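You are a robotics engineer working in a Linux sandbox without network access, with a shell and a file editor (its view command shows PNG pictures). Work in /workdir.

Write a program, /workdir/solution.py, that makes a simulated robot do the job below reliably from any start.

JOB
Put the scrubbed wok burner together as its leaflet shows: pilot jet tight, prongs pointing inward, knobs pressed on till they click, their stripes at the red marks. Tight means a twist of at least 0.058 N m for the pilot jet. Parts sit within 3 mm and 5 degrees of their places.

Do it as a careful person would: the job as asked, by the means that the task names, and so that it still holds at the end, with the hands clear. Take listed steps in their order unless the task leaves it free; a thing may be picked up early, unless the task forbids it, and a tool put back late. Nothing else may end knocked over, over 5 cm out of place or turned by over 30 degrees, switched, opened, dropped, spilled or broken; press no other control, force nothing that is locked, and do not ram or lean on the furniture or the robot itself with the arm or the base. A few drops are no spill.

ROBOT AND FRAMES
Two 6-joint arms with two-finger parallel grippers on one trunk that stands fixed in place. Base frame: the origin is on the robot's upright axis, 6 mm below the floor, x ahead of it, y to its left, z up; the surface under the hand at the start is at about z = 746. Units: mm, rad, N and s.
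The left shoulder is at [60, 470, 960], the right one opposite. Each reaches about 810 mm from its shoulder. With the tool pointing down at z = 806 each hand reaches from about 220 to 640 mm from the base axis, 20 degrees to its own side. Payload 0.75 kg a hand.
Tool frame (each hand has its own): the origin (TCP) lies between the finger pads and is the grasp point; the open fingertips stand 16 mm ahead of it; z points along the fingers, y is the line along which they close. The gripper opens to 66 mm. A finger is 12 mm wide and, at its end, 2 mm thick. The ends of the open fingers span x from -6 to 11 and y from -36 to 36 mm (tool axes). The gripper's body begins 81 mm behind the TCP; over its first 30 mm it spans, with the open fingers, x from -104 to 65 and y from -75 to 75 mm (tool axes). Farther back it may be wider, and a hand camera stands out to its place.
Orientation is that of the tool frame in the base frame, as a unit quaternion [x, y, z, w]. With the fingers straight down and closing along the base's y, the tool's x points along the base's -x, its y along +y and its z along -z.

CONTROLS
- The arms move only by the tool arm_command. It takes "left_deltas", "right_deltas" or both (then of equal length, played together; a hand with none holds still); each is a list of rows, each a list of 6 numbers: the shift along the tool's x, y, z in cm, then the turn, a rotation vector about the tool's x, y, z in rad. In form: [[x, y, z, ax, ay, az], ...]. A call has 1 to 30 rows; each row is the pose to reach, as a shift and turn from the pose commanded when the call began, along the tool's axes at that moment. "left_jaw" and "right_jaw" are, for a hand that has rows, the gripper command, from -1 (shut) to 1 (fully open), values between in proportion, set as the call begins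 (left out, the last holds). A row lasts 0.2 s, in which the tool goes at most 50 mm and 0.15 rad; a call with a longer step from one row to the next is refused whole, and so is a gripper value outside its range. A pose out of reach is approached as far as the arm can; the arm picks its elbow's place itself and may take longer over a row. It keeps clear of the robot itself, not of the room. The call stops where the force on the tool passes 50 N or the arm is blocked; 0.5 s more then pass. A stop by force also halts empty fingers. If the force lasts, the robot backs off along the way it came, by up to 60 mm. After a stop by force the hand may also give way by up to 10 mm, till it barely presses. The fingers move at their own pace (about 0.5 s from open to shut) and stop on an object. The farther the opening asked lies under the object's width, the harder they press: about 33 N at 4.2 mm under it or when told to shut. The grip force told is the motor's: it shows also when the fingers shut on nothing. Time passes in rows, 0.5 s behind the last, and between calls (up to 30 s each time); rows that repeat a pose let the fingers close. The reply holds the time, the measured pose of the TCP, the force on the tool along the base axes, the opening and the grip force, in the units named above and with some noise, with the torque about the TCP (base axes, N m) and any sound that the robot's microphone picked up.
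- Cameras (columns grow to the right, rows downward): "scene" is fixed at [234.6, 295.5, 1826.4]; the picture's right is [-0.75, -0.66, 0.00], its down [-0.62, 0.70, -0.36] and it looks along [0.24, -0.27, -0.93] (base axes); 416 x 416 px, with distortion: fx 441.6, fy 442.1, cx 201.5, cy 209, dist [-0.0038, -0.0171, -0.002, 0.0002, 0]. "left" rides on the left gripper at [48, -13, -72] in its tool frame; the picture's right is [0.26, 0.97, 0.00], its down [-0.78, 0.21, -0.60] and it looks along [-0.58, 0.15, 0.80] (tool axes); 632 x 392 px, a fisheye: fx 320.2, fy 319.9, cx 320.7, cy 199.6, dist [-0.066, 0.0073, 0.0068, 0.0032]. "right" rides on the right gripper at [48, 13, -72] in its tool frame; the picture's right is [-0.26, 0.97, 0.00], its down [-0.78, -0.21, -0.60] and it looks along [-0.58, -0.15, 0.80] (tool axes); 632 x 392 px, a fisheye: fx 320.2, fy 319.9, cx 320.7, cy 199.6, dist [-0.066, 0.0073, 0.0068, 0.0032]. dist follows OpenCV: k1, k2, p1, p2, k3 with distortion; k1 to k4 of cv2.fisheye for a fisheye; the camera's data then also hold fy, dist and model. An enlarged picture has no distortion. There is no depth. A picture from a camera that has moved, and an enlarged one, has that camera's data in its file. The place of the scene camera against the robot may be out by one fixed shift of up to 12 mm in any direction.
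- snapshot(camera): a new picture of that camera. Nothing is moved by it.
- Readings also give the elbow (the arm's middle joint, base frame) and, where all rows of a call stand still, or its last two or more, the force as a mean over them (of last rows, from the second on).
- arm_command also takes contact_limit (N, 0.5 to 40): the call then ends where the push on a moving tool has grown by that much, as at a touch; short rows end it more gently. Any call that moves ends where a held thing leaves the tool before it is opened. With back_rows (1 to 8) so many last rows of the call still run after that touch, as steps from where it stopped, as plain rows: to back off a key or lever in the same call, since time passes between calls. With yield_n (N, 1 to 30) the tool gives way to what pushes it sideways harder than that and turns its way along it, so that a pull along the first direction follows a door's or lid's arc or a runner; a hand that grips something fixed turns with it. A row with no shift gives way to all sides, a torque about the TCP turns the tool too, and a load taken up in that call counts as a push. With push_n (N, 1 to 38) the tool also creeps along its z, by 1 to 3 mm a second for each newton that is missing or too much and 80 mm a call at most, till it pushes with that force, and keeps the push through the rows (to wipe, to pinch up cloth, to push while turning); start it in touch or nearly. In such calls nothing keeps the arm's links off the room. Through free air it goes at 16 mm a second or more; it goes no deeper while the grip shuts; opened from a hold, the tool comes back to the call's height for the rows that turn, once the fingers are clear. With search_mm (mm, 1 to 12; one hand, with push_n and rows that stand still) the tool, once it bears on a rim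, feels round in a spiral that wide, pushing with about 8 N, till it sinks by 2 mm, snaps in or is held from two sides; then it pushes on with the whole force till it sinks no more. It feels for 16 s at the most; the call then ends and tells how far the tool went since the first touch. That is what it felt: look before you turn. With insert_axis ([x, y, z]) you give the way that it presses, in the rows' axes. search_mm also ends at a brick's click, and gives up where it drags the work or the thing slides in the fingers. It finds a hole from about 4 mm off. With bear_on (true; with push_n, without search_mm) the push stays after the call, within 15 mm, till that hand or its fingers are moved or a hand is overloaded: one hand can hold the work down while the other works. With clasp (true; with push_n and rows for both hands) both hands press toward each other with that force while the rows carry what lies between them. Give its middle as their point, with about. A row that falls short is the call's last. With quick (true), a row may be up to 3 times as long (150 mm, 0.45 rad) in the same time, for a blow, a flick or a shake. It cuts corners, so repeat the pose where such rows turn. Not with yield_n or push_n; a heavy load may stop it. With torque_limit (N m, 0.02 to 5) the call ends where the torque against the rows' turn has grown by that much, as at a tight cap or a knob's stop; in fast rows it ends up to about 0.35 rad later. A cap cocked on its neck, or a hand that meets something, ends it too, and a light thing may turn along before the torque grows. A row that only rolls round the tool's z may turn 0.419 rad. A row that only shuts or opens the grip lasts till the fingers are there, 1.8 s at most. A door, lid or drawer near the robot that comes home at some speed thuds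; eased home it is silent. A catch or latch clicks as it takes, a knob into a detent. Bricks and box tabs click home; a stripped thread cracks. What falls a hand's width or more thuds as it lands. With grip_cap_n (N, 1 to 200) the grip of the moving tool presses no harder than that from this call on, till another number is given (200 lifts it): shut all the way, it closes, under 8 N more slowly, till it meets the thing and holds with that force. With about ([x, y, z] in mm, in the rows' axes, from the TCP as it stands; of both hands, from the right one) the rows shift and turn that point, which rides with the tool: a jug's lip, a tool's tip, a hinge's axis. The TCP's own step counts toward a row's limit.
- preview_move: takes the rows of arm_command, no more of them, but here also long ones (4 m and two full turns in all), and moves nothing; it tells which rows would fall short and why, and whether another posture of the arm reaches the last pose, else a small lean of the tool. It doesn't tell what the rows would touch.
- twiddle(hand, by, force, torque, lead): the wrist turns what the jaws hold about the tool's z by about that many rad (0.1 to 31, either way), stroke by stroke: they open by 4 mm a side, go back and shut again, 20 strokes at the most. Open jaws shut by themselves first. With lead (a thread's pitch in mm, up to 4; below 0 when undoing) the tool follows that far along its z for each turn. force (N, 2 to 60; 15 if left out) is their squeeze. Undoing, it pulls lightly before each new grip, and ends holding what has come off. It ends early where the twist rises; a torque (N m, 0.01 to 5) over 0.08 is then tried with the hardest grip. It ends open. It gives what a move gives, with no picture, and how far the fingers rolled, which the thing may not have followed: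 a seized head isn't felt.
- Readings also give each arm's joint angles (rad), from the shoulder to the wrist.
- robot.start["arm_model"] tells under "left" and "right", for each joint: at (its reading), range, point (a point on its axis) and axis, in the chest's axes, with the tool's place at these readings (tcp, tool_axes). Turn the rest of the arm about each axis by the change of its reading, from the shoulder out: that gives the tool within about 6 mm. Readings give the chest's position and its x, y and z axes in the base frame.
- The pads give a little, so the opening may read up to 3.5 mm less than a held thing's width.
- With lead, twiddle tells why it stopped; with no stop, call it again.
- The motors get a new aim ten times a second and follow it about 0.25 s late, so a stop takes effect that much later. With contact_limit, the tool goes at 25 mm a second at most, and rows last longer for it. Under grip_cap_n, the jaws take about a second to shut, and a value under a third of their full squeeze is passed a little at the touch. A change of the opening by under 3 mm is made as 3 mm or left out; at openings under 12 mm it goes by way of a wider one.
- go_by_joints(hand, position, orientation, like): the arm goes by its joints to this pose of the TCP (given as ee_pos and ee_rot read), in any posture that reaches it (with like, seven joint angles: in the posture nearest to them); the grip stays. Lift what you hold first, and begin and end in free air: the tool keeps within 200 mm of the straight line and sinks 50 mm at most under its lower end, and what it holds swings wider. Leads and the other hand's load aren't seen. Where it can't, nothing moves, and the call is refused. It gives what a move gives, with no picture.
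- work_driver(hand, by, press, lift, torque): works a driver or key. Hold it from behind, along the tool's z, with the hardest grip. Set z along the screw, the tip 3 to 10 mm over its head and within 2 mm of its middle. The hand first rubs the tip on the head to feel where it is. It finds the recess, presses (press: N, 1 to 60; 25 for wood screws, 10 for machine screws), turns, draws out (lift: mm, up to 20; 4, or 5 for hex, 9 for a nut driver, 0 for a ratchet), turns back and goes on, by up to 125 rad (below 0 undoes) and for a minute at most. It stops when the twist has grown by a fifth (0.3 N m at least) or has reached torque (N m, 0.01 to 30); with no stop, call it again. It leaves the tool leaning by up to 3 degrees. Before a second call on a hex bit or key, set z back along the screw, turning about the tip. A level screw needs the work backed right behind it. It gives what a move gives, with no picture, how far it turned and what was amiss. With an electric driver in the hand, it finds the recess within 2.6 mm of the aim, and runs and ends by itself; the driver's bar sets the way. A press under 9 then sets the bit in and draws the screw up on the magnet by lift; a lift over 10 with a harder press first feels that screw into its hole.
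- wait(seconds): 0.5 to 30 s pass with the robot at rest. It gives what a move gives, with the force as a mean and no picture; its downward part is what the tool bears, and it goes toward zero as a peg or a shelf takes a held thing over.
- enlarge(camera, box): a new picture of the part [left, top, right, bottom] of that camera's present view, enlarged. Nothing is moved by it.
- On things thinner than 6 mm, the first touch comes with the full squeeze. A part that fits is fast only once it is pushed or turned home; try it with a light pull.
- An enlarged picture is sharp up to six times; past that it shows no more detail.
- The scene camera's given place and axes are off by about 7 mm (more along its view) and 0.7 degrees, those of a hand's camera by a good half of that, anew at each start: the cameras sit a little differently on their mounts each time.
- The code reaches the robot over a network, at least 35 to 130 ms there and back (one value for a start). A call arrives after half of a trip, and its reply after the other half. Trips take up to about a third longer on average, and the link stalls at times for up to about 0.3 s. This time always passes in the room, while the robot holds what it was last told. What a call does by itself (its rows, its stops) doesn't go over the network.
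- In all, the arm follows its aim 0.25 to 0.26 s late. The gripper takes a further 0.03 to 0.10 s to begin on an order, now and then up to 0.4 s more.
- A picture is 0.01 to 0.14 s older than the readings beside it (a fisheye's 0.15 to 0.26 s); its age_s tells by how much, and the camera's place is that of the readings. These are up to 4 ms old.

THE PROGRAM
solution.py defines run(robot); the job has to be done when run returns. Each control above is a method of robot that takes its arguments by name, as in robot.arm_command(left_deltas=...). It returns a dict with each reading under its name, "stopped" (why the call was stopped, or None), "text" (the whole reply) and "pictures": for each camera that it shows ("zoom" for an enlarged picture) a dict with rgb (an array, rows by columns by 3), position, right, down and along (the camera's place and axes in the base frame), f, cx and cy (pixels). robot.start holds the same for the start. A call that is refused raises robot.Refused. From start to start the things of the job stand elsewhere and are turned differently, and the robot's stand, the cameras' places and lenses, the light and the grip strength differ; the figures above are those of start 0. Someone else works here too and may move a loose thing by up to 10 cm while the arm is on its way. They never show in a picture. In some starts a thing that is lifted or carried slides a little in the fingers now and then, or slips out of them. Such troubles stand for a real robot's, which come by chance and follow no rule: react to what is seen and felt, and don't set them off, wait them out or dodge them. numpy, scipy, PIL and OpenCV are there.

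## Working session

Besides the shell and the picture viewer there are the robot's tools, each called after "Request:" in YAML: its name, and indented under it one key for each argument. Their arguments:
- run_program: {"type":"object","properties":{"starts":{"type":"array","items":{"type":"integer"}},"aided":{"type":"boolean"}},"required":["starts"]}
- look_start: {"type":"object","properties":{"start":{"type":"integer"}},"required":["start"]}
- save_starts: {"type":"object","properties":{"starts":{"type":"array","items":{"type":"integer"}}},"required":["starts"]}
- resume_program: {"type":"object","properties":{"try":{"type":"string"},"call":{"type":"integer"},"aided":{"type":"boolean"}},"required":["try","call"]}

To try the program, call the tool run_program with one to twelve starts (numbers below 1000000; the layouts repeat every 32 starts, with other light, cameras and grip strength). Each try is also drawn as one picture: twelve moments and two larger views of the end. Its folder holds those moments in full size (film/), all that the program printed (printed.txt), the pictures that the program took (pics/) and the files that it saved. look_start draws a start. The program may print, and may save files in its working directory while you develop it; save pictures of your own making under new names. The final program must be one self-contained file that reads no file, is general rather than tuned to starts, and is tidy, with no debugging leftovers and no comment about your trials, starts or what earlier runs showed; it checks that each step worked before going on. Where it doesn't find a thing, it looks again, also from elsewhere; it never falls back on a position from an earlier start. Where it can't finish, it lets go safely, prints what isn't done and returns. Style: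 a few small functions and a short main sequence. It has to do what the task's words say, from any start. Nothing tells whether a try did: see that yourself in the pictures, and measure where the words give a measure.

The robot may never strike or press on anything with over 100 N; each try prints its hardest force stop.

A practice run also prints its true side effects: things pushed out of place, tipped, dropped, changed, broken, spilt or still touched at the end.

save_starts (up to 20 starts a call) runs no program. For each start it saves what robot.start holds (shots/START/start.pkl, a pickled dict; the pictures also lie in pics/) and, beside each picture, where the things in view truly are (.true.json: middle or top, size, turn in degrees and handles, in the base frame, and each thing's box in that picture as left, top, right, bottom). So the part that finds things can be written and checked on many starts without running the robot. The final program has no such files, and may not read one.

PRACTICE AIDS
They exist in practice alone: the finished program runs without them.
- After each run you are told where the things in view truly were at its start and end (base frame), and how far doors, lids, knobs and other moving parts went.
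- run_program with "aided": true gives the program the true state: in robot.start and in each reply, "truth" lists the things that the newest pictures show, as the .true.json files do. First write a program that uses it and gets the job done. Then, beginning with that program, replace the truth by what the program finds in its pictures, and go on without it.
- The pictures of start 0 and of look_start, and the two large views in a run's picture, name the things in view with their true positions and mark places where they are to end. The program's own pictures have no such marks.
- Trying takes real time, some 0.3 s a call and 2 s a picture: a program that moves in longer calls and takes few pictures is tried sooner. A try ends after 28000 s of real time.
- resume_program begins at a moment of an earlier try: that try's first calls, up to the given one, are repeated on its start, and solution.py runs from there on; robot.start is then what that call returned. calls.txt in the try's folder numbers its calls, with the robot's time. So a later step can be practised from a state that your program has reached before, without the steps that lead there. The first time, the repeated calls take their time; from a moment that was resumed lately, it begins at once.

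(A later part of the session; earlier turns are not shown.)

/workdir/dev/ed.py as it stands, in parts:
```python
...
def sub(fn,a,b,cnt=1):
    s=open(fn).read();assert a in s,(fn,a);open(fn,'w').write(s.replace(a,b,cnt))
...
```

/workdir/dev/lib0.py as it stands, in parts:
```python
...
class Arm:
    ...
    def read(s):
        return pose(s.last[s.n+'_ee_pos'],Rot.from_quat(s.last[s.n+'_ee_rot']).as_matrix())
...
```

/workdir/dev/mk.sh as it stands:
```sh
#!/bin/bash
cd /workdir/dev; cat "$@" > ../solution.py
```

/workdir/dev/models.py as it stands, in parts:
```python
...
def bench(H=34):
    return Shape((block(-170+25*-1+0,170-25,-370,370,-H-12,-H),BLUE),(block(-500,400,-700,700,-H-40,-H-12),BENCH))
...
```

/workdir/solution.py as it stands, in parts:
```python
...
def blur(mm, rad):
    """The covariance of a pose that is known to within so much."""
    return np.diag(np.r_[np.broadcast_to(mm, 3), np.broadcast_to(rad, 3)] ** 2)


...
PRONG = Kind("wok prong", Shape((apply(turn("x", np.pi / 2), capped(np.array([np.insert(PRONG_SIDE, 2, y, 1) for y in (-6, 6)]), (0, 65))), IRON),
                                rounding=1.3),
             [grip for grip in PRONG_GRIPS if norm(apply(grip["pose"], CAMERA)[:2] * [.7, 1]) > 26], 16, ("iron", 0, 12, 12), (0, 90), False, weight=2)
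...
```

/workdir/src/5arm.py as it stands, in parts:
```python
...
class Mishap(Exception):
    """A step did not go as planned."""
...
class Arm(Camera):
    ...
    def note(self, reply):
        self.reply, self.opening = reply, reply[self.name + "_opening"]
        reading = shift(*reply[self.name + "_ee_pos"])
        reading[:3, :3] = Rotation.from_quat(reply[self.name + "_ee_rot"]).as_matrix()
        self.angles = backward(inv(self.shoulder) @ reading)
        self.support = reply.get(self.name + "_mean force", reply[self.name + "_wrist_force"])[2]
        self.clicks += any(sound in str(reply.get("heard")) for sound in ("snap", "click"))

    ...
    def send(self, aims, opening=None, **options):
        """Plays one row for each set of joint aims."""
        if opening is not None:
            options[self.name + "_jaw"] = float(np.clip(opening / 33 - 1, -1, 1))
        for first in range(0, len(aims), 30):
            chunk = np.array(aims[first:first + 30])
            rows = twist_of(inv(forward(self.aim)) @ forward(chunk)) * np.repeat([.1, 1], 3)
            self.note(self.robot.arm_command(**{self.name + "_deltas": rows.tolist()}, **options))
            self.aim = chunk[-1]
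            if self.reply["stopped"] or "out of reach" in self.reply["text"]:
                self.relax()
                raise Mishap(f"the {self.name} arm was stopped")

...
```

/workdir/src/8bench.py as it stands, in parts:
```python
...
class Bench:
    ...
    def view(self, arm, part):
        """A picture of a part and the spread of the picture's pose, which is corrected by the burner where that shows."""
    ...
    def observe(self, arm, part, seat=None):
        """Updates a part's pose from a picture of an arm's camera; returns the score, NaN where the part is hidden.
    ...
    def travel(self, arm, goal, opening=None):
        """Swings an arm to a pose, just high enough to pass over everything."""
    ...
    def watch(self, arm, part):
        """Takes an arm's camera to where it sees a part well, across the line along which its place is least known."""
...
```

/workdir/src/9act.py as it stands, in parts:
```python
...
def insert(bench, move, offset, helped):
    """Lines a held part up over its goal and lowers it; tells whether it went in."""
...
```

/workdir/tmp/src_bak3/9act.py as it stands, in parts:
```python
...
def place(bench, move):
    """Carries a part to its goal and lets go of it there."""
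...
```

```bash
cd /workdir/src && cat 7plan.py 8bench.py
```

```text
# ---------------------------------------------------------------- planning

class Terrain:
    """The heights of all that stands on the table, on a grid."""
    CELL, CORNER, CELLS = 2, np.array([-500, -700]), np.array([450, 700])

    def __init__(self, things, stand, board):
        grid = np.stack(np.meshgrid(*[c + self.CELL * np.arange(n) for c, n in zip(self.CORNER, self.CELLS)], 0, indexing="ij"), -1)[:, :, 0]
        x, y, _ = np.moveaxis(apply(inv(board), grid), 2, 0)
        leaflet, cloth = (x > 160) & (abs(y) < 240), (y > 380) & (abs(x + 30) < 140)
        areas = [(abs(grid + [25, 0, 0]) <= [134, 110, 0]).all(2), (abs(x + 10) <= 170) & (abs(y) <= 370), leaflet, cloth, apply(inv(stand), grid)[..., 0] < 195]
        self.exact = np.select(areas, [0, BOARD_TOP, 4 * (x - 170), np.minimum(.6 * (y - 445), 100), stand[2, 3] + 850], TABLE_TOP)
        for shape, T in [(BODY, ORIGIN), (BOARD, board), *things]:
            points = apply(T, shape.cloud(1.7))
            np.maximum.at(self.exact, self.cells(points), points[:, 2])
        self.near, self.wide = [cv2.dilate(self.exact, cv2.getStructuringElement(cv2.MORPH_ELLIPSE, (n, n))) for n in (3, 11)]
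        self.firm = cv2.erode(np.where(leaflet | cloth, TABLE_TOP, self.exact), np.ones((5, 5)))

    def cells(self, points):
        index = np.clip(np.rint((points[..., :2] - self.CORNER) / self.CELL), 0, self.CELLS - 1).astype(int)
        return index[..., 0], index[..., 1]

    def gap(self, poses, points, heights):
        """How far the points, carried to each of the poses, stay above the heights."""
        p = points @ np.swapaxes(poses[..., :3, :3], -1, -2) + poses[..., None, :3, 3]
        return (p[..., 2] - heights[self.cells(p)]).min(-1)

    def landing(self, shape, R, eye, ray):
        """The pose of a shape, turned by R, that has come down along a ray with its middle until it rests."""
        centred, height = shift(*-apply(R, shape.middle)) @ R, BOARD_TOP + 20
        for _ in range(3):
            height -= self.gap(shift(*eye + ray * (height - eye[2]) / ray[2]) @ centred, shape.cloud(5), self.firm)
        return shift(*eye + ray * (height - eye[2]) / ray[2]) @ centred

    def crowding(self, poses, opening):
        """How closely tool poses pass the things around them: infinite where they would touch."""
        tips, rest = fingertips(opening).cloud(5), np.r_[knuckles(opening).cloud(12), PALM.cloud(16)]
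        clear = (self.gap(poses, tips, self.exact) > 0) & (self.gap(poses, rest, self.near) > 4)
        wide = np.minimum(self.gap(poses, tips, self.wide), self.gap(poses, rest, self.wide) - 14)
        return np.where(clear, np.clip(-wide / 5, 0, 2) + np.clip(-3 * self.gap(poses, tips, self.near), 0, 15), np.inf)

    def headroom(self, T, points, margin):
        """How far a pose has to rise for the points that it carries to pass over everything."""
        return max(0., margin - self.gap(T, points, self.wide))


def options(arms, kind, pose, terrain, seating=False):
    """For each arm and grip, the cost of holding a part in a pose, and the tool's pose in the part's frame.

    A ring that is let go over its seat may lean, as far as to touch down with its edge."""
    leans = np.unique(np.linspace(-1, 1, 5) * seating * kind.drop / kind.shape.radius)
    turns = (kind.alike[:, None] @ turn("y", leans)).reshape(-1, 1, 4, 4)
    holds, costs, best = turns @ np.array([g["pose"] for g in kind.grips]), [], []
    tools = pose @ holds
    slant = np.arccos(np.clip(-tools[..., 2, 2], -1, 1))
    for arm in arms:
        cost = np.maximum(strain(arm.solve(tools)), strain(arm.solve(shift(z=35) @ tools)))
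        cost += 3 * slant ** 2 - tools[..., 2, 0] + 4 * abs(turns[..., 2, 0]) + [g["penalty"] / 2 for g in kind.grips]
        cost[slant > 72 * DEG] = np.inf
        for k, grip in enumerate(kind.grips):
            cost[np.argsort(cost[:, k])[14 * len(leans):], k] = np.inf
            left = np.isfinite(cost[:, k])
            if left.any():
                cost[left, k] += terrain.crowding(tools[left, k], min(grip["width"] + 4, 66) if seating else grip["opening"])
        costs.append(cost.min(0))
        best.append(holds[cost.argmin(0), np.arange(len(kind.grips))])
    return np.concatenate(costs), np.concatenate(best)


def stands(kind, terrain):
    """Free places to set a part down for a new grip: the pose to let go in, and the pose in which it then rests."""
    if kind is PRONG:
        return [(T @ R, T @ R) for T in SOCKETS for R in spins(2) if terrain.gap(T, np.array([[0, 0, 20]]), terrain.near) > 0]
    turns = [(R, R) for R in spins(1 if kind.round else 8)]
    if kind is JET:
        turns += [(R, R) for R in spins(8) @ turn("y", np.pi / 2)]
    if kind is KNOB:
        turns += [(R @ turn("x", lean * DEG), R) for R in spins(8) for lean in (35, -35)]
    places = [shift(-190 - max(kind.shape.radius, 70), y, TABLE_TOP) for y in range(-240, 161, 80)]
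    clear = lathe([(r, 1) for r in np.arange(0, kind.shape.radius + 5, 10)]).reshape(-1, 3)
    return [tuple(T @ shift(z=-apply(R, kind.shape.cloud(5))[:, 2].min()) @ R for R in pair)
            for T in places if terrain.gap(T, clear, terrain.wide) > 0 for pair in turns]


class Move:
    """One arm's taking a part and setting it down at a goal."""
    DETOUR = 3

    def __init__(self, arms, part, goal, rest, taking, giving, later):
        k = np.argmin(taking[0] + giving[0])
        self.arm, self.other = arms if k < len(part.kind.grips) else arms[::-1]
        self.part, self.grip, self.cost, self.last = part, part.kind.grips[k % len(part.kind.grips)], taking[0][k] + giving[0][k] + later, not later
        self.hold, self.goal, self.rest = taking[1][k], goal @ giving[1][k] @ inv(taking[1][k]), rest

    def foot(self):
        """Where the middle of the part's foot is in the tool's frame."""
        return inv(self.hold)[:3, 3]

    def over(self, height, inward=0, aside=0):
        """The tool's pose with the part over its goal, and off it toward the shoulder or to the side."""
        x, y = unit(self.arm.inward(self.goal))
        return shift(inward * x - aside * y, inward * y + aside * x, height) @ self.goal @ self.hold


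def cheapest(moves):
    return min((move for move in moves if move and np.isfinite(move.cost)), key=lambda move: move.cost, default=None)


def plan(bench, part, seat):
    """The first move of the best way to bring a part to its seat, by way of up to two stands."""
    arms, kind, terrain = bench.arms, part.kind, bench.terrain(part)
    around = bench.terrain(part, *[p for p in bench.parts if p.kind in (INNER, CROWN)]) if kind is RING else terrain
    taking, seating = options(arms, kind, part.pose, terrain), options(arms, kind, shift(z=kind.drop) @ seat, around, True)
    moves, detour = [Move(arms, part, seat, seat, taking, seating, 0)], Move.DETOUR * (2 if kind is PRONG else 1)
    if moves[0].cost > taking[0].min() + seating[0].min() + detour:
        places = stands(kind, terrain)
        giving = [options(arms, kind, put, terrain) for put, _ in places]
        retaking = np.array([g[0] if np.allclose(put, rest) else options(arms, kind, rest, terrain)[0] + 3 for g, (put, rest) in zip(giving, places)])
        if places:
            later = (retaking + seating[0]).min(1) + detour
            later = np.minimum(later, ((retaking[:, None] + np.array([g[0] for g in giving])).min(2) + later).min(1) + detour)
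            moves += [Move(arms, part, *place, taking, g, cost) for place, g, cost in zip(places, giving, later)]
    return cheapest(moves)


def make_way(bench, part):
    """The move that takes the nearest loose neighbour of a part off to a stand."""
    loose = [p for p in bench.parts if p is not part and p.seat is None and p.pose is not None]
    other = min(loose, key=lambda p: norm(p.middle() - part.middle()) - p.kind.shape.radius, default=part)
    arms, kind, terrain = bench.arms, other.kind, bench.terrain(other)
    taking = options(arms, kind, other.pose, terrain)
    return cheapest(Move(arms, other, put, rest, taking, options(arms, kind, put, terrain), 1) for put, rest in stands(kind, terrain))


def strokes(bench, part, seat):
    """The arm, and its tool's poses, that give the pilot jet a quarter turn most easily."""
    terrain, found = bench.terrain(part), []
    for arm, grip in product(bench.arms, grips((0, 0, 21), "y", 5, 14, 30, 55)):
        tools = seat @ spins(24)[::-1] @ grip["pose"]
        cost = strain(arm.solve(tools)) + terrain.crowding(tools, 30) + 3 * np.arccos(-tools[0, 2, 2]) ** 2
        found += [(np.roll(cost, -k)[:7].max(), arm, np.roll(tools, -k, 0)[:7]) for k in range(24)]
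    return min(found, key=lambda f: f[0])[1:]


def pulls(bench):
    """How each arm should draw the burner toward itself, so that the far sockets come within easy reach; 35 mm in all at most."""
    ways = np.array([[arm.inward(far) for far in SOCKETS[:2]] for arm in bench.arms])
    loose, toward = np.concatenate([apply(T, shape.cloud(5)) for shape, T in bench.things()]), unit(ways.sum(1))

    def room(slide):
        return (abs(loose[loose[:, 2] < -5, :2] - slide + [24, 0]) - [134, 110]).max(1).min(initial=30)

    def cost(lengths):
        slide = lengths @ toward
        barred = norm(slide - bench.board[:2, 3]) > 35 or room(slide) < room(0)
        excess = np.maximum(norm(ways - slide, axis=2) - [[720, 735], [735, 720]], 0).min(0)
        return excess @ excess + (1e6 if barred else 200) * np.count_nonzero(lengths)
    return np.diag(min(product((0, 12, 19, 26, 33), repeat=2), key=cost)) @ toward


# ---------------------------------------------------------------- the workplace

class Part:
    def __init__(self, kind, pose=None):
        self.kind, self.pose, self.spread = kind, pose, blur(1, .02)
        self.seat, self.fast = None, kind not in (JET, KNOB)

    def middle(self):
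        return apply(self.pose, self.kind.shape.middle)


def viewpoint(arm, point, swing, tilt, roll, distance):
    """A tool pose from which the camera sees a point between the fingertips, or the nearest that the arm reaches."""
    away = -unit(arm.inward(shift(*point)))
    R = turn("z", np.arctan2(away[1], away[0]) + swing * DEG) @ turn("y", np.pi - tilt * DEG) @ turn("z", roll * DEG)
    T = shift(*point) @ R @ shift(*-arm.mount[:3, 3] - distance * unit(arm.PAD - arm.mount[:3, 3]))
    while arm.solve(T)[2] < .55 and arm.inward(T) @ away < -300:
        T = shift(*-10 * away) @ T
    return T


class Bench:
    """The robot's arms and cameras, and what is known of the parts."""
    LOOKOUTS = np.array([(-60, -280, -40), (-200, -40, -40), (-30, 260, -40), (40, 0, -20)])

    def __init__(self, robot):
        self.arms = []
        self.arms += [Arm(robot, name, self.arms) for name in ("left", "right")]
        self.scene, self.stand, self.board = Camera(robot, "scene", self.arms), ORIGIN, ORIGIN
        self.parts = [Part(PRONG, T) for T in HOLDERS] + [Part(kind) for kind in (GUARD, FLAME, RING, KNOB, KNOB, CROWN, INNER, JET)]

    def things(self, *without):
        return [(p.kind.shape, p.pose) for p in self.parts if p not in without and p.pose is not None]

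    def terrain(self, *without):
        return Terrain(self.things(*without), self.stand, self.board)

    def backdrop(self, *without):
        return [(BODY, ORIGIN), (CASING, ORIGIN), (BOARD, self.board), (TABLE, self.board), *self.things(*without)]

    def find_burner(self):
        self.scene.mount = shift(-580, -10, -800) @ self.scene.lens.given
        picture = self.scene.zoom(np.zeros(3), 420)
        lock_roughly(picture, range(-16, 17, 4), 110)
        self.scene.mount = picture.pose
        pictures = [self.scene.zoom(np.array([-25, 0, 0]), 160), *[self.scene.zoom(p, 240) for p in self.LOOKOUTS[[0, 2]]]]
        if lock(pictures, [(BODY, ORIGIN), (BOARD, ORIGIN)], SURROUNDINGS[::2], (10, .03), (8, 5, 3)) < .3:
            raise Mishap("the burner is not to be seen")
        self.scene.mount = pictures[0].pose
        leaning = self.scene.mount @ inv(self.scene.lens.given)
        self.stand = turn("z", twist_of(leaning)[5]) @ shift(*-inv(leaning)[:3, 3])
        self.restand(ORIGIN)

    def find(self, part, camera, views, least=.5):
        """Searches some pictures of a camera for a part; tells whether it was found."""
        kind, terrain, part.pose, best = part.kind, self.terrain(part), None, 0
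        for rank, ray in enumerate(spots(views, kind, self.things(part))[:6]):
            T = terrain.landing(kind.shape, turn("y", kind.tilts[0] * DEG), camera.eye()[:3, 3], ray)
            picture = camera.zoom(apply(T, kind.shape.middle), 2.5 * kind.shape.radius)
            score, T, length = search(picture, kind, ray, terrain, self.backdrop(part))
            if score > least and length * .85 ** rank > best:
                part.pose, part.spread, best = T, blur((4, 4, 2), .1), length * .85 ** rank
                if score > .62:
                    break
        return part.pose is not None

    def survey(self, thorough):
        """Finds every part whose place is not known: with the scene camera, and else with the hands' cameras."""
        for arm in self.arms:
            self.park(arm, 1.2)
        views = [self.scene.zoom(point, 300) for point in self.LOOKOUTS]
        lost = [part for part in self.parts if part.pose is None and not self.find(part, self.scene, views)]
        for point, arm in zip(self.LOOKOUTS, [self.arms[k] for k in (1, 1, 0, 0)]):
            if lost and thorough:
                self.travel(arm, viewpoint(arm, point, 0, 0, 0, 350))
                views = [arm.snapshot()]
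                lost = [part for part in lost if not self.find(part, arm, views)]
                self.park(arm)

    def calibrate(self, arm):
        """Finds how an arm's camera sits, by its fingers, and how its joints' readings err, by views of the burner."""
        views = []
        for swing, tilt, roll in ((0, 15, 0), (40, 10, 0), (-30, 20, 60), (-25, 35, 110), (0, 25, -70)):
            arm.follow(arm.solve(viewpoint(arm, np.array([-25, 0, 0]), swing * arm.side, tilt, roll * arm.side, 270)), pace=45, rest=2)
            views.append((arm.angles, arm.snapshot(), arm.zoom(np.array([-25, 0, 0]), 160)))
        pictures = [picture for view in views for picture in view[1:]]
        for picture in pictures:
            picture.pose, picture.masks = arm.mount, [(knuckles(66), inv(arm.mount))]
        M, score, _ = fit(pictures, [(fingertips(66), ORIGIN)], (), arm.mount[:3, 3], (4, .005), (40, 30, 20, 10, 5, 3))
        arm.mount = arm.bracket = inv(M) @ arm.mount
        for angles, whole, close in views:
            whole.pose = arm.pose(angles) @ arm.mount
            whole.masks = close.masks = [(shape, inv(arm.mount)) for shape, _ in arm.shapes()]
            lock_roughly(whole, (0,) if len(arm.sightings) > 2 else range(-8, 9, 4), 16 if len(arm.sightings) > 2 else 70)
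            close.pose = whole.pose
            if lock([whole, close], [(BODY, ORIGIN)], self.backdrop()[1:], (5, .02), (5, 3)) > .5:
                arm.calibrate(angles, whole.pose, np.array([-25, 0, 0]), blur(.2, .002))
        if score < .4 or len(arm.sightings) < 3:
            raise Mishap(f"the {arm.name} arm cannot be calibrated")

    def view(self, arm, part):
        """A picture of a part and the spread of the picture's pose, which is corrected by the burner where that shows."""
        picture, middle, doubt = arm.look(part.middle()), part.middle(), blur(.7, .004)
        if norm(middle[:2]) < 160 and middle[2] > 0:
            masks, picture.masks = picture.masks, [*picture.masks, (part.kind.shape, inv(picture.pose) @ part.pose)]
            self.keep_up(picture, things := self.backdrop(part))
            M, score, cov = fit([picture], things[:2], things[2:], middle, blur((1.5, 1.5, 1), .005), (6, 4, 3))
            picture.masks = masks
            if score > .45:
                picture.pose, doubt = inv(M) @ picture.pose, cov
        return picture, doubt

    def keep_up(self, picture, things, least=1.5):
        """Follows the burner where a picture shows that it has slid on its board."""
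        for reaches in ((20, 12, 8, 5), (50, 35, 24, 16, 10, 5)):
            M, score, _ = fit([picture], things[:2], things[2:], np.zeros(3), blur((8, 8, .01), (1e-5, 1e-5, .06)), reaches, 300)
            if score > .5:
                if norm(twist_of(M) * [1, 1, 0, 0, 0, 100]) > least:
                    picture.pose = inv(M) @ picture.pose
                    self.restand(inv(M))
                return

    def restand(self, M):
        """Moves the robot, and all else that is not on the burner, against the burner."""
        self.stand, self.board, self.scene.mount = M @ self.stand, M @ self.board, M @ self.scene.mount
        for arm in self.arms:
            arm.base = self.stand @ arm.shoulder
        for part in self.parts:
            if part.pose is not None and (part.middle()[2] < 0 or any(arm.held is part for arm in self.arms)):
                part.pose = M @ part.pose

    def observe(self, arm, part, seat=None):
        """Updates a part's pose from a picture of an arm's camera; returns the score, NaN where the part is hidden.

        A part near the given seat is taken to be in it where that explains the picture about as well."""
        (picture, doubt), shape, others = self.view(arm, part), part.kind.shape, self.backdrop(part)
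        score, T, spread = track(picture, shape, part.pose, part.spread, others, doubt + blur(.15, .004))
        if seat is not None and norm((T - seat)[:3, 3]) < 15:
            M, close, _ = fit([picture], [(shape, seat)], others, sigma=(.5, .5, .01, 1e-4, 1e-4, .03), reaches=(7, 4, 3))
            if close > .45 and evidence(picture, (shape, M @ seat), others) > .82 * evidence(picture, (shape, T), others):
                score, T = max(score, close), M @ seat
        if score > .35:
            part.pose, part.spread = T, spread
        return score

    def facets(self, arm, part):
        """How the six edges of the pilot jet stand, as a complex number whose angle goes round once in a sixth of a turn."""
        picture, _ = self.view(arm, part)
        T = fit([picture], [(JET.shape, part.pose)], self.backdrop(part), sigma=(.7, .7, 1.5, .01, .01, .01), reaches=(6, 4, 3))[0] @ part.pose
        x, y, _ = apply(inv(T), picture.pose[:3, 3])
        a = np.arctan2(y, x) + np.arange(-46, 47, 2) * DEG
        shade = picture.at(picture.project(apply(T, [np.c_[7.6 * np.cos(a), 7.6 * np.sin(a), 0 * a + z] for z in range(14, 28)])))
        return np.gradient(shade[..., 0].mean(0)) ** 2 @ np.exp(6j * a)

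    def travel(self, arm, goal, opening=None):
        """Swings an arm to a pose, just high enough to pass over everything."""
        points, terrain, other = hand_cloud(66), self.terrain(arm.held), self.other(arm)
        if arm.held:
            points = np.r_[hand_cloud(arm.opening), apply(inv(arm.pose()) @ arm.held.pose, arm.held.kind.shape.cloud(8))]
        ends, heights = np.array([arm.angles, np.clip(arm.solve(goal), LOWEST - .06, HIGHEST + .02)]), np.maximum(terrain.wide, -10)
        for level in range(10, 300, 10):
            a, b = [arm.raised(q, level - z) for q, z in zip(ends, terrain.gap(arm.pose(ends), points, 0 * heights))]
            if terrain.gap(arm.pose(np.linspace(a, b, 40)), points, heights).min() > 18:
                break
        if cdist(np.concatenate([arm.bulk(q) for q in (*np.linspace(a, b, 12)[1:], ends[1])]), other.bulk(other.angles)).min() < 50 and not other.held:
            self.park(other)
        arm.follow(a, b, pace=26 if arm.held else 45, opening=opening, rest=0)
        arm.follow(ends[1], pace=22)

    def other(self, arm):
        return self.arms[arm is self.arms[0]]

    def park(self, arm, swing=.1):
        q = np.array([arm.side * swing, -.35, 2.05, 0, 1.44, 0])
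        if abs(arm.angles - q).max() > .1:
            self.travel(arm, arm.pose(q), opening=66)

    def watch(self, arm, part):
        """Takes an arm's camera to where it sees a part well, across the line along which its place is least known."""
        other, terrain, point, views = self.other(arm), self.terrain(), part.middle(), []
        doubt, here = part.spread[:3, :3] / np.trace(part.spread[:3, :3]), arm.pose()
        rival = np.concatenate([other.bulk(other.angles) - [0, 0, z] for z in (0, 40)])
        poses = [viewpoint(arm, point, swing, tilt, 0, distance + part.kind.shape.radius / 2)
                 for swing, tilt, distance in product((-50, -25, 0, 25, 50), (0, 15, 30), (200, 260, 330))]
        for T in [here, *poses]:
            q, eye = arm.solve(T), T @ arm.mount
            if terrain.gap(T, hand_cloud(66), terrain.wide) > 20 and (not other.held or cdist(rival, arm.bulk(q)).min() > 65):
                arm.lens.pose = eye
                arm.lens.masks = [(s, inv(eye) @ P) for s, P in other.shapes()] + [(s, inv(arm.mount)) for s, _ in arm.shapes()]
                ray, far = unit(point - eye[:3, 3]), norm(point - eye[:3, 3])
                shown = Outline(arm.lens, [(part.kind.shape, part.pose)], self.backdrop(part)).weight.sum() * far
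                views.append((strain(q) / 3 + max(far, 200) / 250 + 2 * ray @ doubt @ ray - 3 * np.log(shown + 1) - .4 * (T is here), T))
        if not views:
            raise Mishap(f"no clear view of the {part.kind.name}")
        best = min(views, key=lambda view: view[0])[1]
        if best is not here:
            self.travel(arm, best, opening=66)
```

```bash
cd /workdir/src && cat 9act.py full.py dbg.py
```

```text
# ---------------------------------------------------------------- handling a part

def hover(bench, tool, opening, move=None):
    """The pose over a tool pose at which the hand, and what it carries in a move, is above the things around."""
    points = hand_cloud(opening)
    if move:
        points = np.r_[points, apply(inv(move.hold), move.part.kind.shape.cloud(5))]
    return shift(z=bench.terrain(move and move.part).headroom(tool, points, 12)) @ tool


def misfit(part, seat):
    """How far a part is beside and above a seat (mm), and how much it is tilted and turned (degrees)."""
    T, off = inv(seat) @ part.pose, (part.pose - seat)[:3, 3]
    return np.array([norm(off[:2]), off[2], np.arccos(min(T[2, 2], 1)) / DEG, 0 if part.kind.round else abs(np.arctan2(T[1, 0], T[0, 0])) / DEG])


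def gauge(bench, move, slide, helped=False):
    """Measures how a part sits in the hand, where it may have slid by so many mm; the other hand's camera helps if need be."""
    arm, part = move.arm, move.part
    if arm.opening < .5:
        raise Mishap(f"the {part.kind.name} has slipped out")
    for slide in (slide, 6):
        part.pose, lever = arm.pose() @ inv(move.hold), np.eye(6)
        lever[:3, 3:] = np.cross(part.middle() - apply(arm.pose(), arm.PAD), np.eye(3))
        part.spread = lever @ blur(slide, slide / 25) @ lever.T
        if (score := bench.observe(arm, part)) > .5:
            break
    if helped or not score > .45:
        bench.watch(move.other, part)
        score = np.fmax(score, bench.observe(move.other, part))
    if not score > .35:
        raise Mishap(f"the {part.kind.name} has slipped")
    move.hold = inv(part.pose) @ arm.pose()


def lift(bench, move):
    """Raises a part over its neighbours; while it is too heavy for the shoulder, it is drawn inward along the freest way."""
    arm, part, terrain, start = move.arm, move.part, bench.terrain(move.part), move.arm.pose()
    arm.held, inward = part, np.r_[unit(arm.inward(start)), 0]
    if part.kind.weight < 3 or part.middle()[2] > 0 or not overloaded(arm.angles, arm.load, 8.5):
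        return arm.reach(hover(bench, shift(z=15) @ start, arm.opening, move))

    def bumps(way):
        way = way[:1 + overloaded(arm.solve(way @ start), arm.load, 10.2).sum()]
        return (terrain.gap(way @ part.pose, part.kind.shape.cloud(8), terrain.near) < -6).sum()
    ways = [np.array([shift(*apply(turn("z", a * DEG), k * inward)) for k in range(0, 300, 20)]) for a in (0, 12, -12, 24, -24, 36, -36)]
    for step in min(ways, key=bumps):
        if (height := (arm.pose() - start)[2, 3]) < 22:
            arm.heave(shift(z=height) @ step @ start)


def grasp(bench, arm, tool, grip):
    """Lowers the open hand to a pose and shuts it."""
    arm.reach(hover(bench, tool, grip["opening"]), grip["opening"])
    arm.alight(tool)
    if (arm.pose() - tool)[2, 3] > 6:
        raise Mishap("the fingers met something")
    arm.jaws(0)
    if abs(arm.opening - grip["width"]) > 8 or arm.opening < .5:
        raise Mishap("the grip missed")


def pick(bench, move):
    """Grips a part, after a last look from close by."""
    arm, part = move.arm, move.part
    bench.travel(arm, hover(bench, part.pose @ move.hold, 66), opening=66)
    part.spread = part.spread + blur(1, .02)
    if bench.observe(arm, part) < .4:
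        part.pose = None
        raise Mishap(f"the {part.kind.name} is no longer there")
    grasp(bench, arm, part.pose @ move.hold, move.grip)
    move.hold = inv(part.pose) @ arm.pose()


def entered(part, seat):
    return (misfit(part, seat) < [4 + part.kind.drop / 2, part.kind.drop + part.kind.depth / 2, 20, 20]).all()


def insert(bench, move, offset, helped):
    """Lines a held part up over its goal and lowers it; tells whether it went in."""
    arm, part, kind = move.arm, move.part, move.part.kind
    if misfit(part, move.goal)[1] < kind.depth + 6 + kind.drop:
        arm.reach(move.over(kind.depth + 18 + kind.drop))
    gauge(bench, move, 1.2, helped)
    if misfit(part, move.goal)[2:].max() > 1.5:
        arm.reach(move.over(misfit(part, move.goal)[1]))
    arm.tare()
    arm.lower(move.over(kind.drop or kind.depth + 2.5, *offset), move.foot())
    if not kind.drop and arm.feel(move.goal[2, 3] + kind.depth - 5, move.foot(), 4):
        arm.lower(move.over(-3), move.foot(), within=None, push=2.5)
    arm.ease()
    gauge(bench, move, 1.2, helped)
    return entered(part, move.goal)


def carry(bench, move):
    """Takes a gripped part to its goal."""
    arm, part, kind = move.arm, move.part, move.part.kind
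    lift(bench, move)
    gauge(bench, move, 2)
    bench.travel(arm, shift(z=20) @ hover(bench, move.over(0), arm.opening, move))
    gauge(bench, move, 1.5)
    arm.reach(hover(bench, move.over(0), arm.opening, move))
    part.pose, arm.clicks = arm.pose() @ inv(move.hold), 0
    if move.last or kind is PRONG:
        offsets = (.8, 0), (.8, 0), (.8, 0), (2.3, 0), (.8, 1.5), (.8, -1.5), (-.7, 0)
        if not any(insert(bench, move, offset, k > 1) for k, offset in enumerate(offsets)):
            raise Mishap(f"the {kind.name} does not go in")
    else:
        arm.alight(move.over(-10), within=None, push=2.5)


def settle(move):
    """Sets a gripped part straight in its seat; a knob is then pressed, harder and harder, until it clicks."""
    arm, part = move.arm, move.part
    _, above, *skew = misfit(part, move.goal)
    if max(skew) > 2 and not (part.kind.round and arm.held):
        arm.nudge(arm.solve(move.over(above)), rest=1)
    if part.kind is KNOB and not part.fast:
        for force in range(6, 39, 4):
            if not arm.clicks:
                arm.press(move.foot(), force)
        part.fast = arm.clicks > 0
        arm.ease()


def let_go(bench, arm):
    """Opens the fingers a little and raises them clear."""
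    gap, arm.held = 6 if arm.held and arm.held.kind.drop else 10, None
    arm.follow(arm.angles, rest=0)
    arm.jaws(arm.opening + gap)
    arm.reach(hover(bench, arm.pose(), arm.opening))


def perform(bench, move):
    """Makes a move. A part that is nearly there is only set straight, and one that can hardly be held is only drawn nearer."""
    arm, part = move.arm, move.part
    pick(bench, move)
    if entered(part, move.goal):
        arm.tare()
    elif move.grip["penalty"] > 10 and part.middle()[2] < 0:
        move.rest, move.last = shift(*arm.drag(60 * unit(arm.inward(part.pose)))) @ part.pose, False
    else:
        carry(bench, move)
    if move.last or part.kind is PRONG:
        settle(move)
    part.pose, part.spread = move.rest, blur(1.5, .04)
    let_go(bench, arm)


def tighten(bench, part, seat):
    """Screws the pilot jet down with a light grip until it stops, and then with the hardest until that has twice slipped on it."""
    arm, tools = strokes(bench, part, seat)
    bench.travel(arm, hover(bench, tools[0], 30), opening=30)
    arm.alight(tools[0])
    part.pose, stalls = seat, 0
    before = bench.facets(arm, part)
    for _ in range(30):
        path = arm.solve(tools)
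        arm.follow(path[0], rest=0)
        arm.jaws(0, 200 if stalls else 10)
        if abs(arm.opening - 13) > 5:
            break
        arm.follow(*path[1:], pace=45)
        arm.jaws(30)
        arm.follow(*path[-2::-1], pace=45)
        now = bench.facets(arm, part)
        before, stalls = now, stalls + 1 if abs(np.angle(now / before)) < .5 else 0
        if stalls == 3:
            break
    part.fast = stalls == 3
    arm.jaws(30)
    arm.reach(hover(bench, arm.pose(), 30))


def draw_near(bench):
    """Slides the burner a little on its board, by a near socket, where a far socket is at the very end of the arms' reach."""
    for arm, socket, pull in zip(bench.arms, SOCKETS[:1:-1], pulls(bench)):
        if pull.any():
            grip = SOCKET.grips[options([arm], SOCKET, socket, bench.terrain())[0].argmin()]
            bench.travel(arm, hover(bench, socket @ grip["pose"], 66), opening=66)
            grasp(bench, arm, socket @ grip["pose"], grip)
            bench.restand(shift(*-arm.drag(pull)))
            let_go(bench, arm)
            bench.travel(arm, viewpoint(arm, np.array([-25, 0, 0]), 0, 15, 0, 270), opening=66)
            bench.keep_up(arm.snapshot(), bench.backdrop(), 0)


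# ---------------------------------------------------------------- the job

STEPS = [(JET, STUD @ shift(z=4.5)), (INNER, ORIGIN), (CROWN, shift(z=32.8)), (RING, ORIGIN), (FLAME, shift(z=26)), (GUARD, ORIGIN),
         *[(PRONG, T) for T in SOCKETS], *[(KNOB, T @ shift(z=3.8)) for T in SHAFTS]]


def seated(part, seat):
    return (misfit(part, seat) < [2.8, 3, 3.2, 4]).all()


def inspect(bench, part, seat):
    """Takes a close look with the nearer hand at where a part is thought to be, and around there; tells whether it is found."""
    arm = min(bench.arms, key=lambda arm: norm(arm.inward(part.pose)))
    for _ in range(2):
        bench.watch(arm, part)
        part.spread = part.spread + blur((2, 2, .5), .01)
        if bench.observe(arm, part, seat) > .45:
            return True
        if not bench.find(part, arm, [arm.snapshot()], .58):
            break
    part.pose = None
    return False


def locate(bench, part, seat):
    """Makes sure where a part is: where it was last seen, else anywhere on the table, else about its seat."""
    for stage in range(5):
        if stage % 2:
            bench.survey(thorough=stage > 1)
        elif stage:
            part.pose, part.spread = seat, blur(5, .12)
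        if part.pose is not None and inspect(bench, part, seat):
            return
    raise Mishap(f"the {part.kind.name} is not to be found")


def deliver(bench, part, seat):
    """Moves a part one stage toward its seat; tells whether it is then seen to be in it."""
    locate(bench, part, seat)
    if seated(part, seat) and (part.fast or part.kind is JET):
        return True
    move = plan(bench, part, seat) or make_way(bench, part)
    if not move:
        raise Mishap(f"the {part.kind.name} is out of reach")
    perform(bench, move)
    return bench.observe(move.arm, move.part, move.rest) > .45 and seated(part, seat)


def recover(bench):
    """Sets down on the free table what a hand still holds, and raises both hands clear."""
    for arm in bench.arms:
        if (part := arm.held) and arm.opening > 1.5:
            with suppress(Mishap):
                arm.follow(arm.raised(arm.angles, 50), pace=10)
                place = min(stands(RING, bench.terrain(part)), key=lambda place: norm((place[0] - arm.pose())[:2, 3]))[0]
                bench.travel(arm, shift(*(place - arm.pose())[:3, 3] + [0, 0, 110]) @ arm.pose())
                arm.alight(shift(z=-110) @ arm.pose(), within=10, push=2.5)
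            part.pose = None
        let_go(bench, arm)


def install(bench, kind, seat):
    """Puts a part in its seat, starting over after a mishap."""
    loose = [part for part in bench.parts if part.kind is kind and part.seat is None]
    easiest = cheapest(plan(bench, part, seat) for part in loose if part.pose is not None and len(loose) > 1)
    part = easiest.part if easiest else loose[0]
    for _ in range(14):
        try:
            draw_near(bench)
            if deliver(bench, part, seat):
                if kind is JET:
                    tighten(bench, part, seat)
                if part.fast:
                    part.seat = seat
                    return
        except Mishap:
            with suppress(Mishap):
                recover(bench)
    raise Mishap(f"the {kind.name} cannot be put in")


def prepare(bench):
    for arm in bench.arms:
        arm.jump(np.array([-.6 * arm.side, 0, 1.75, 0, 1.39, 0]))
        arm.follow(np.array([1.2 * arm.side, -.35, 2.05, 0, 1.44, 0]), pace=45, opening=66)
    bench.find_burner()
    bench.survey(thorough=False)
    for arm in bench.arms:
        bench.calibrate(arm)
        bench.park(arm)
    if any(part.pose is None for part in bench.parts):
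        bench.survey(thorough=True)


def main(robot):
    b=Bench(robot);prepare(b);keep(b)
    for kind,seat in STEPS:
        say('STEP',kind.name);install(b,kind,seat);keep(b)
    for a in b.arms: b.park(a)
import pickle,time as _t,traceback,os
np.set_printoptions(suppress=True,linewidth=220,precision=1)
_L=open('log.txt','w');_N=[0,0];_T0=_t.time();_B=[];_truth={};_TT={}
def say(*a): print('[%d]'%_N[0],*a,file=_L,flush=True)
class _R:
    def __init__(s,r): s.r=r;s.start=r.start;s.Refused=r.Refused
    def __getattr__(s,n):
        def f(**k):
            if _t.time()-_T0>_LIM[1]: raise Cut
            t=_t.time();x=getattr(s.r,n)(**k);_N[0]+=1;_TT[n]=_TT.get(n,0)+_t.time()-t
            if n in('snapshot','enlarge'):
                if x.get('truth'): _truth['t']=x['truth'];_world(x['truth'])
            else:
                ex=[l for l in x['text'].split('\n') if not l.startswith(('time','left_','right_','chest','truth','stops so')) and 'joints allow' not in l]
                if ex or x['stopped']: say('!!',x['stopped'],ex)
            return x
        return f
def _draw(pic,things,others):
    I=(255*(pic.rgb/255.)**.7).astype('u1')
    for th,ot in zip(things,others):
        o=Outline(pic,[th],ot)
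        if not len(o.points): continue
        pl,st=o.peaks(o.points,3);now=pic.project(o.points)
        good=(st*np.exp(-(pl-(now*o.normal).sum(1)[:,None])**2/4.5)).max(1)
        for p,g in zip(now,good): cv2.circle(I,tuple(int(v) for v in p*16),10,(0,255,0) if g>.4 else (255,0,255),-1,cv2.LINE_AA,4)
    cv2.putText(I,str(_N[0]),(4,20),0,.7,(255,255,0),2);cv2.imwrite('o%04d.jpg'%_N[0],I[...,::-1])
def _tw(T): return twist_of(T)*[1,1,1,57.3,57.3,57.3]
_KINDS={id(k.shape):k for k in (JET,INNER,CROWN,RING,FLAME,GUARD,PRONG,KNOB)}
def _tr(kind,T):
    if 'W' not in _truth: return ''
    c=[(apply(_truth['W'],t['centre'])-apply(T,kind.shape.middle),t['tilt']) for t in _truth.get('t',[]) if t['name']==kind.name]
    return 'truth%s t%d'%min(c,key=lambda x:norm(x[0])) if c else ''
_track=track
def track(picture,shape,T,spread,others,doubt):
    r=_track(picture,shape,T,spread,others,doubt);k=_KINDS[id(shape)];m=apply(T,shape.middle)
    say('  track',k.name,'%.2f'%r[0],'moved',_tw(about(-m,r[1]@inv(T))),'sd',np.sqrt(np.diag(r[2]))*[1,1,1,57,57,57],'at',r[1][:3,3],'t%.1f'%np.degrees(np.arccos(min(1,r[1][2,2]))),_tr(k,r[1]))
    _draw(picture,[(shape,r[1]),(BODY,ORIGIN)],[others,[(shape,r[1]),*others[1:]]])
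    nm=lambda L:[(_KINDS[id(s)].name,P) for s,P in L if id(s) in _KINDS]
    pickle.dump(dict(png=cv2.imencode('.png',picture.rgb)[1],pose=picture.pose,focus=picture.focus,centre=picture.centre,fisheye=picture.fisheye,masks=[P for _,P in picture.masks],op=[a.opening for a in _B[0].arms],kind=k.name,T=T,spread=spread,others=nm(others),doubt=doubt,result=r),open('t%04d.pkl'%_N[0],'wb'))
    return r
_fit=fit
def fit(pictures,things,*a,**k):
    r=_fit(pictures,things,*a,**k)
    if things[0][0] is BODY and len(a)==5 and norm(twist_of(r[0])*[1,1,0,0,0,100])>1.5: say('  SLID %.2f'%r[1],_tw(r[0]))
    if things[0][0] is BODY and len(a)==4: say('  lock %.2f'%r[1],_tw(about(-a[1],r[0])),'sd',np.sqrt(np.diag(r[2]))[:3])
    return r
_search=search
def search(picture,kind,ray,terrain,others):
    r=_search(picture,kind,ray,terrain,others)
    if r[1] is None: say('  search',kind.name,'none');return r
    say('  search',kind.name,'%.2f'%r[0],r[1][:3,3],'t%.0f'%np.degrees(np.arccos(min(1,r[1][2,2]))),_tr(kind,r[1]));_draw(picture,[(kind.shape,r[1])],[others]);return r
def _wrap(owner,name,before=None,after=None):
    f=owner[name] if isinstance(owner,dict) else getattr(owner,name)
    def g(*a,**k):
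        if before: say(name,*before(*a,**k))
        n=_N[0];r=f(*a,**k)
        if after: say(' ',name,'n=%d'%(_N[0]-n),*after(r,*a,**k))
        return r
    owner.__setitem__(name,g) if isinstance(owner,dict) else setattr(owner,name,g)
def _mv(b,m,*a):
    return (m.part.kind.name,m.arm.name,'slant %.0f'%np.degrees(np.arccos(-m.hold[2,2])),'up' if m.hold[2,0]>0 else 'down','w',m.grip['width'],'op',m.arm.opening,'cost %.1f'%m.cost,'last' if m.last else 'stand',m.goal[:3,3],'time',m.arm.reply['time'],'real %.0f'%(_t.time()-_T0))
_wrap(globals(),'pick',_mv);_wrap(globals(),'carry',_mv);_wrap(Arm,'drag',None,lambda r,s,w:(w,r,s.reply[s.name+'_wrist_force']));_wrap(Bench,'facets',None,lambda r,*a:('%.0f'%(np.degrees(np.angle(r))/6),[t['yaw'] for t in _truth.get('t',[]) if 'jet' in t['name']]))
_wrap(Arm,'lower',None,lambda r,s,goal,point=Arm.PAD,*a,**k:(r,'F %.1f/%.1f'%(s.support,s.idle),apply(s.pose(),point)-apply(goal,point),_tw(s.pose()@inv(goal))[3:],'q',np.array2string(s.angles,precision=2)))
_wrap(Arm,'feel',None,lambda r,s,floor,point,*a,**k:(r,'F %.1f'%(s.support-s.idle),apply(s.pose(),point)))
_wrap(Arm,'press',None,lambda r,s,point,f:(f,'F',s.reply[s.name+'_wrist_force'],'%.1f'%(s.support-s.idle),apply(s.pose(),point)))
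_wrap(globals(),'insert',None,lambda r,b,m,*a:(r,misfit(m.part,m.goal)))
_wrap(globals(),'seated',None,lambda r,p,seat:(r,misfit(p,seat)))
_wrap(Arm,'jaws',None,lambda r,s,o,*a,**k:(o,s.opening,s.reply[s.name+'_grasp_force']))
def _cal(r,b,s):
    d=np.array([_tw(A@s.pose(q)@s.mount@B) for q,A,B,_ in s.sightings]);return (s.name,len(d),'rms',np.array2string(np.sqrt((d*d).mean(0)),precision=2),s.errors[:6]*57.3,s.errors[6:12],s.errors[12:]*57.3,'mount',s.mount[:3,3])
_wrap(Bench,'calibrate',None,_cal)
_send=Arm.send;_S=[]
def _snd(s,aims,*a,**k):
    try: _send(s,aims,*a,**k)
    finally: _S.append(dict(n=_N[0],arm=s.name,aim=s.aim,q=s.angles,way=s.way,lead=s.lead(s.angles),load=s.load,t=s.reply['time'],pose=s.pose(),F=s.reply[s.name+'_wrist_force'],M=s.reply[s.name+'_ft_torque'],op=s.opening,g=s.reply[s.name+'_grasp_force'],by=[f.name for f in traceback.extract_stack()[-6:-1]]))
Arm.send=_snd
_mi=Mishap.__init__
_LIM=[7,3600]
class Cut(BaseException): pass
def _minit(s,*a):
    say('MISHAP',*a);_mi(s,*a);_LIM[0]-=1
    if _B: keep(_B[0])
    if _LIM[0]<=0: raise Cut
Mishap.__init__=_minit
_bi=Bench.__init__
def _binit(s,r): _B.append(s);_bi(s,r)
Bench.__init__=_binit
def keep(b):
    pickle.dump(dict(W=_truth.get('W'),scene=b.scene.mount,board=b.board,arms=[{k:v for k,v in a.__dict__.items() if k not in('robot','hands','lens','held')} for a in b.arms],held=[a.held and b.parts.index(a.held) for a in b.arms],parts=[(p.pose,p.spread,p.seat,p.fast) for p in b.parts],n=_N[0]),open('k%04d.pkl'%_N[0],'wb'));say('KEPT')
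def restore(robot,run,n):
    import glob
    d=sorted(glob.glob('/workdir/runs/%s*'%run))[0];k=pickle.load(open(d+'/k%04d.pkl'%n,'rb'));robot.start=pickle.load(open(d+'/start.pkl','rb'));pickle.dump(robot.start,open('start.pkl','wb'))
    b=Bench(robot);b.scene.mount=k['scene'];_N[0]=n;b.board=k.get('board',ORIGIN)
    if k['W'] is not None: _truth['W']=k['W']
    for a,x,h in zip(b.arms,k['arms'],k.get('held',[None]*2)): a.__dict__.update(x);a.held=None if h is None else b.parts[h]
    b.stand=b.arms[0].base@inv(b.arms[0].shoulder)
    for p,x in zip(b.parts,k['parts']): p.pose,p.spread,p.seat,p.fast=x
    return b
def _world(L):
    t=[t for t in L if 'body' in t['name']]
    if t: t=t[0];_truth['W']=inv(shift(*t['centre'][:2],t['foot_top_z'][0]+45)@turn('z',(t['yaw']+90)*DEG)@shift(17.5))
def run(robot):
    _world(robot.start.get('truth',[]))
    pickle.dump(robot.start,open('start.pkl','wb'))
    try: main(_R(robot))
    except Cut: print('CUT')
    except Exception as e: say('CRASH',traceback.format_exc());print('CRASH',repr(e)[:80]);keep(_B[0])
    finally: pickle.dump(_S,open('sends.pkl','wb'));print('real %.0f s'%(_t.time()-_T0))
```

```bash
cd /workdir && cat dev/ed.py dev/br.py dev/lg.sh && ls runs | tail -5 && du -sh runs && df -h /workdir | tail -1
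```

```text
import os,re
os.chdir('/workdir/src')
def sub(fn,a,b,cnt=1):
    s=open(fn).read();assert a in s,(fn,a);open(fn,'w').write(s.replace(a,b,cnt))
def put(fn,name,code):
    """replace def/class `name` (first match) by code"""
    s=open(fn).read();m=re.search(r'^( *)(def|class) %s\b'%name,s,re.M);assert m,(fn,name)
    e=re.compile(r'\n+(?= {0,%d}\S)|\n*\Z'%len(m[1])).search(s,m.end())
    code=code.strip('\n')
    open(fn,'w').write(s[:m.start()]+code+s[e.start() if code else e.end():])
import sys,re,glob,os
AB={'pilot jet':'J','inner burner':'I','flame crown':'C','burner ring':'R','flame ring':'F','wind guard':'G','wok prong':'P','gas knob':'K'}
for pat in sys.argv[1:]:
  for d in sorted(glob.glob('/workdir/runs/%s'%(pat if '_' in pat else pat+'*')),key=lambda d:int(d.split('start')[1])):
    o=[];nf=0
    for l in open(d+'/log.txt'):
        m=re.match(r'\[(\d+)\] +(.*)',l)
        if not m: continue
        n,l=m[1],m[2]
        if l.startswith('facets'): nf+=1;continue
        if nf and not l.startswith(('jaws','lock','SLID')): o.append('T%d'%(nf-1));nf=0
        if l.startswith('STEP'): o.append('|%s@%s'%(AB[l[5:]],n))
        elif m:=re.match(r'pick (\w+ \w+) (\w)\w+ slant (\d+) (\w)\w+ w (\d+).*(last|stand)',l): o.append(m[2].upper()+m[3]+m[4]+({'4':'#' if 'ring' in m[1] else '','55':'=','40':'#','36':'='}.get(m[5],''))+('>' if m[6]=='stand' else ''))
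        elif l.startswith('insert n'): o[-1]+='+' if 'True' in l else '-'
        elif l.startswith('MISHAP'): o.append('!%s@%s'%('_'.join(l.split()[-2:]),n))
        elif l.startswith('drag'): o.append('drag')
        elif l.startswith('CRASH'): o.append('CRASH')
        elif l.startswith('!!'):
            if 'snap' in l: o[-1]+='*'
            else: o.append('!!'+re.sub(r"\W+",'_',l[3:].replace('None',''))[:30])
        elif l.startswith('search') and o: o[-1]+='?'
    print(os.path.basename(d)[9:]+':',' '.join(o),'end@'+n)
#!/bin/bash
# compact log: lg.sh RUN [from] [to]
d=$(ls -d /workdir/runs/$1* | head -1)
grep -v ' lock ' $d/log.txt | awk -F'[][]' -v a=${2:-0} -v b=${3:-99999} '$2>=a && $2<=b' | sed -E 's/ sd \[[^]]*\]//; s/ +/ /g; s/\[ /[/g; s/ \]/]/g; s/ q \[.*//' | cut -c1-170
034_start3
034_start8
035_start0
035_start1
035_start13
2.9G	runs
/dev/vda        252G  4.4G   77G   6% /
```

```bash
cd /workdir && cat > /tmp/e.py <<'EOF'
import sys;sys.path.insert(0,'/workdir/dev')
from ed import *
sub('9act.py','''    if helped or not score > .45:
        bench.watch(move.other, part)
        score''','''    if (helped or not score > .45) and bench.watch(move.other, part):
        score''')
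sub('9act.py','''        offsets = (.8, 0), (.8, 0), (.8, 0), (2.3, 0), (.8, 1.5), (.8, -1.5), (-.7, 0)
        if not any(insert(bench, move, offset, k > 1) for k, offset in enumerate(offsets)):''',
'''        offsets = np.array([(.8, 0), (.8, 0), (.2, 0), (2, 0), (.8, 1.5), (.8, -1.5), (-1, 0)]) + [.8 * (kind is PRONG), 0]
        if not any(insert(bench, move, offset, k > 1 or move.grip["width"] > 50) for k, offset in enumerate(offsets)):''')
sub('9act.py','''    for _ in range(2):
        bench.watch(arm, part)
        part.spread = part.spread + blur((2, 2, .5), .01)
        if bench.observe(arm, part, seat) > .45:''','''    for _ in range(2):
        part.spread = part.spread + blur((2, 2, .5), .01)
        if bench.watch(arm, part) and bench.observe(arm, part, seat) > .45:''')
sub('8bench.py','''        if not views:
            raise Mishap(f"no clear view of the {part.kind.name}")
        best = min(views, key=lambda view: view[0])[1]
        if best is not here:
            self.travel(arm, best, opening=66)
''','''        best = min(views, key=lambda view: view[0], default=(0, here))[1]
        if best is not here:
            self.travel(arm, best, opening=66)
        return bool(views)
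''')
sub('8bench.py','''"""Takes an arm's camera to where it sees a part well, across the line along which its place is least known."""''',
'''"""Takes an arm's camera to where it sees a part well, across the line of most doubt; tells whether there is such a place."""''')
sub('8bench.py','least=1.5','least=2.3')
sub('5arm.py','''            self.note(self.robot.arm_command(**{self.name + "_deltas": rows.tolist()}, **options))
''','''            try:
                self.note(self.robot.arm_command(**{self.name + "_deltas": rows.tolist()}, **options))
            except self.robot.Refused as refusal:
                raise Mishap(f"the {self.name} arm refuses to move") from refusal
''')
EOF
python3 /tmp/e.py && src/mk.sh dbg.py full.py && python3 -c "import ast;ast.parse(open('/workdir/solution.py').read())" && echo ok
```

```text
ok
```

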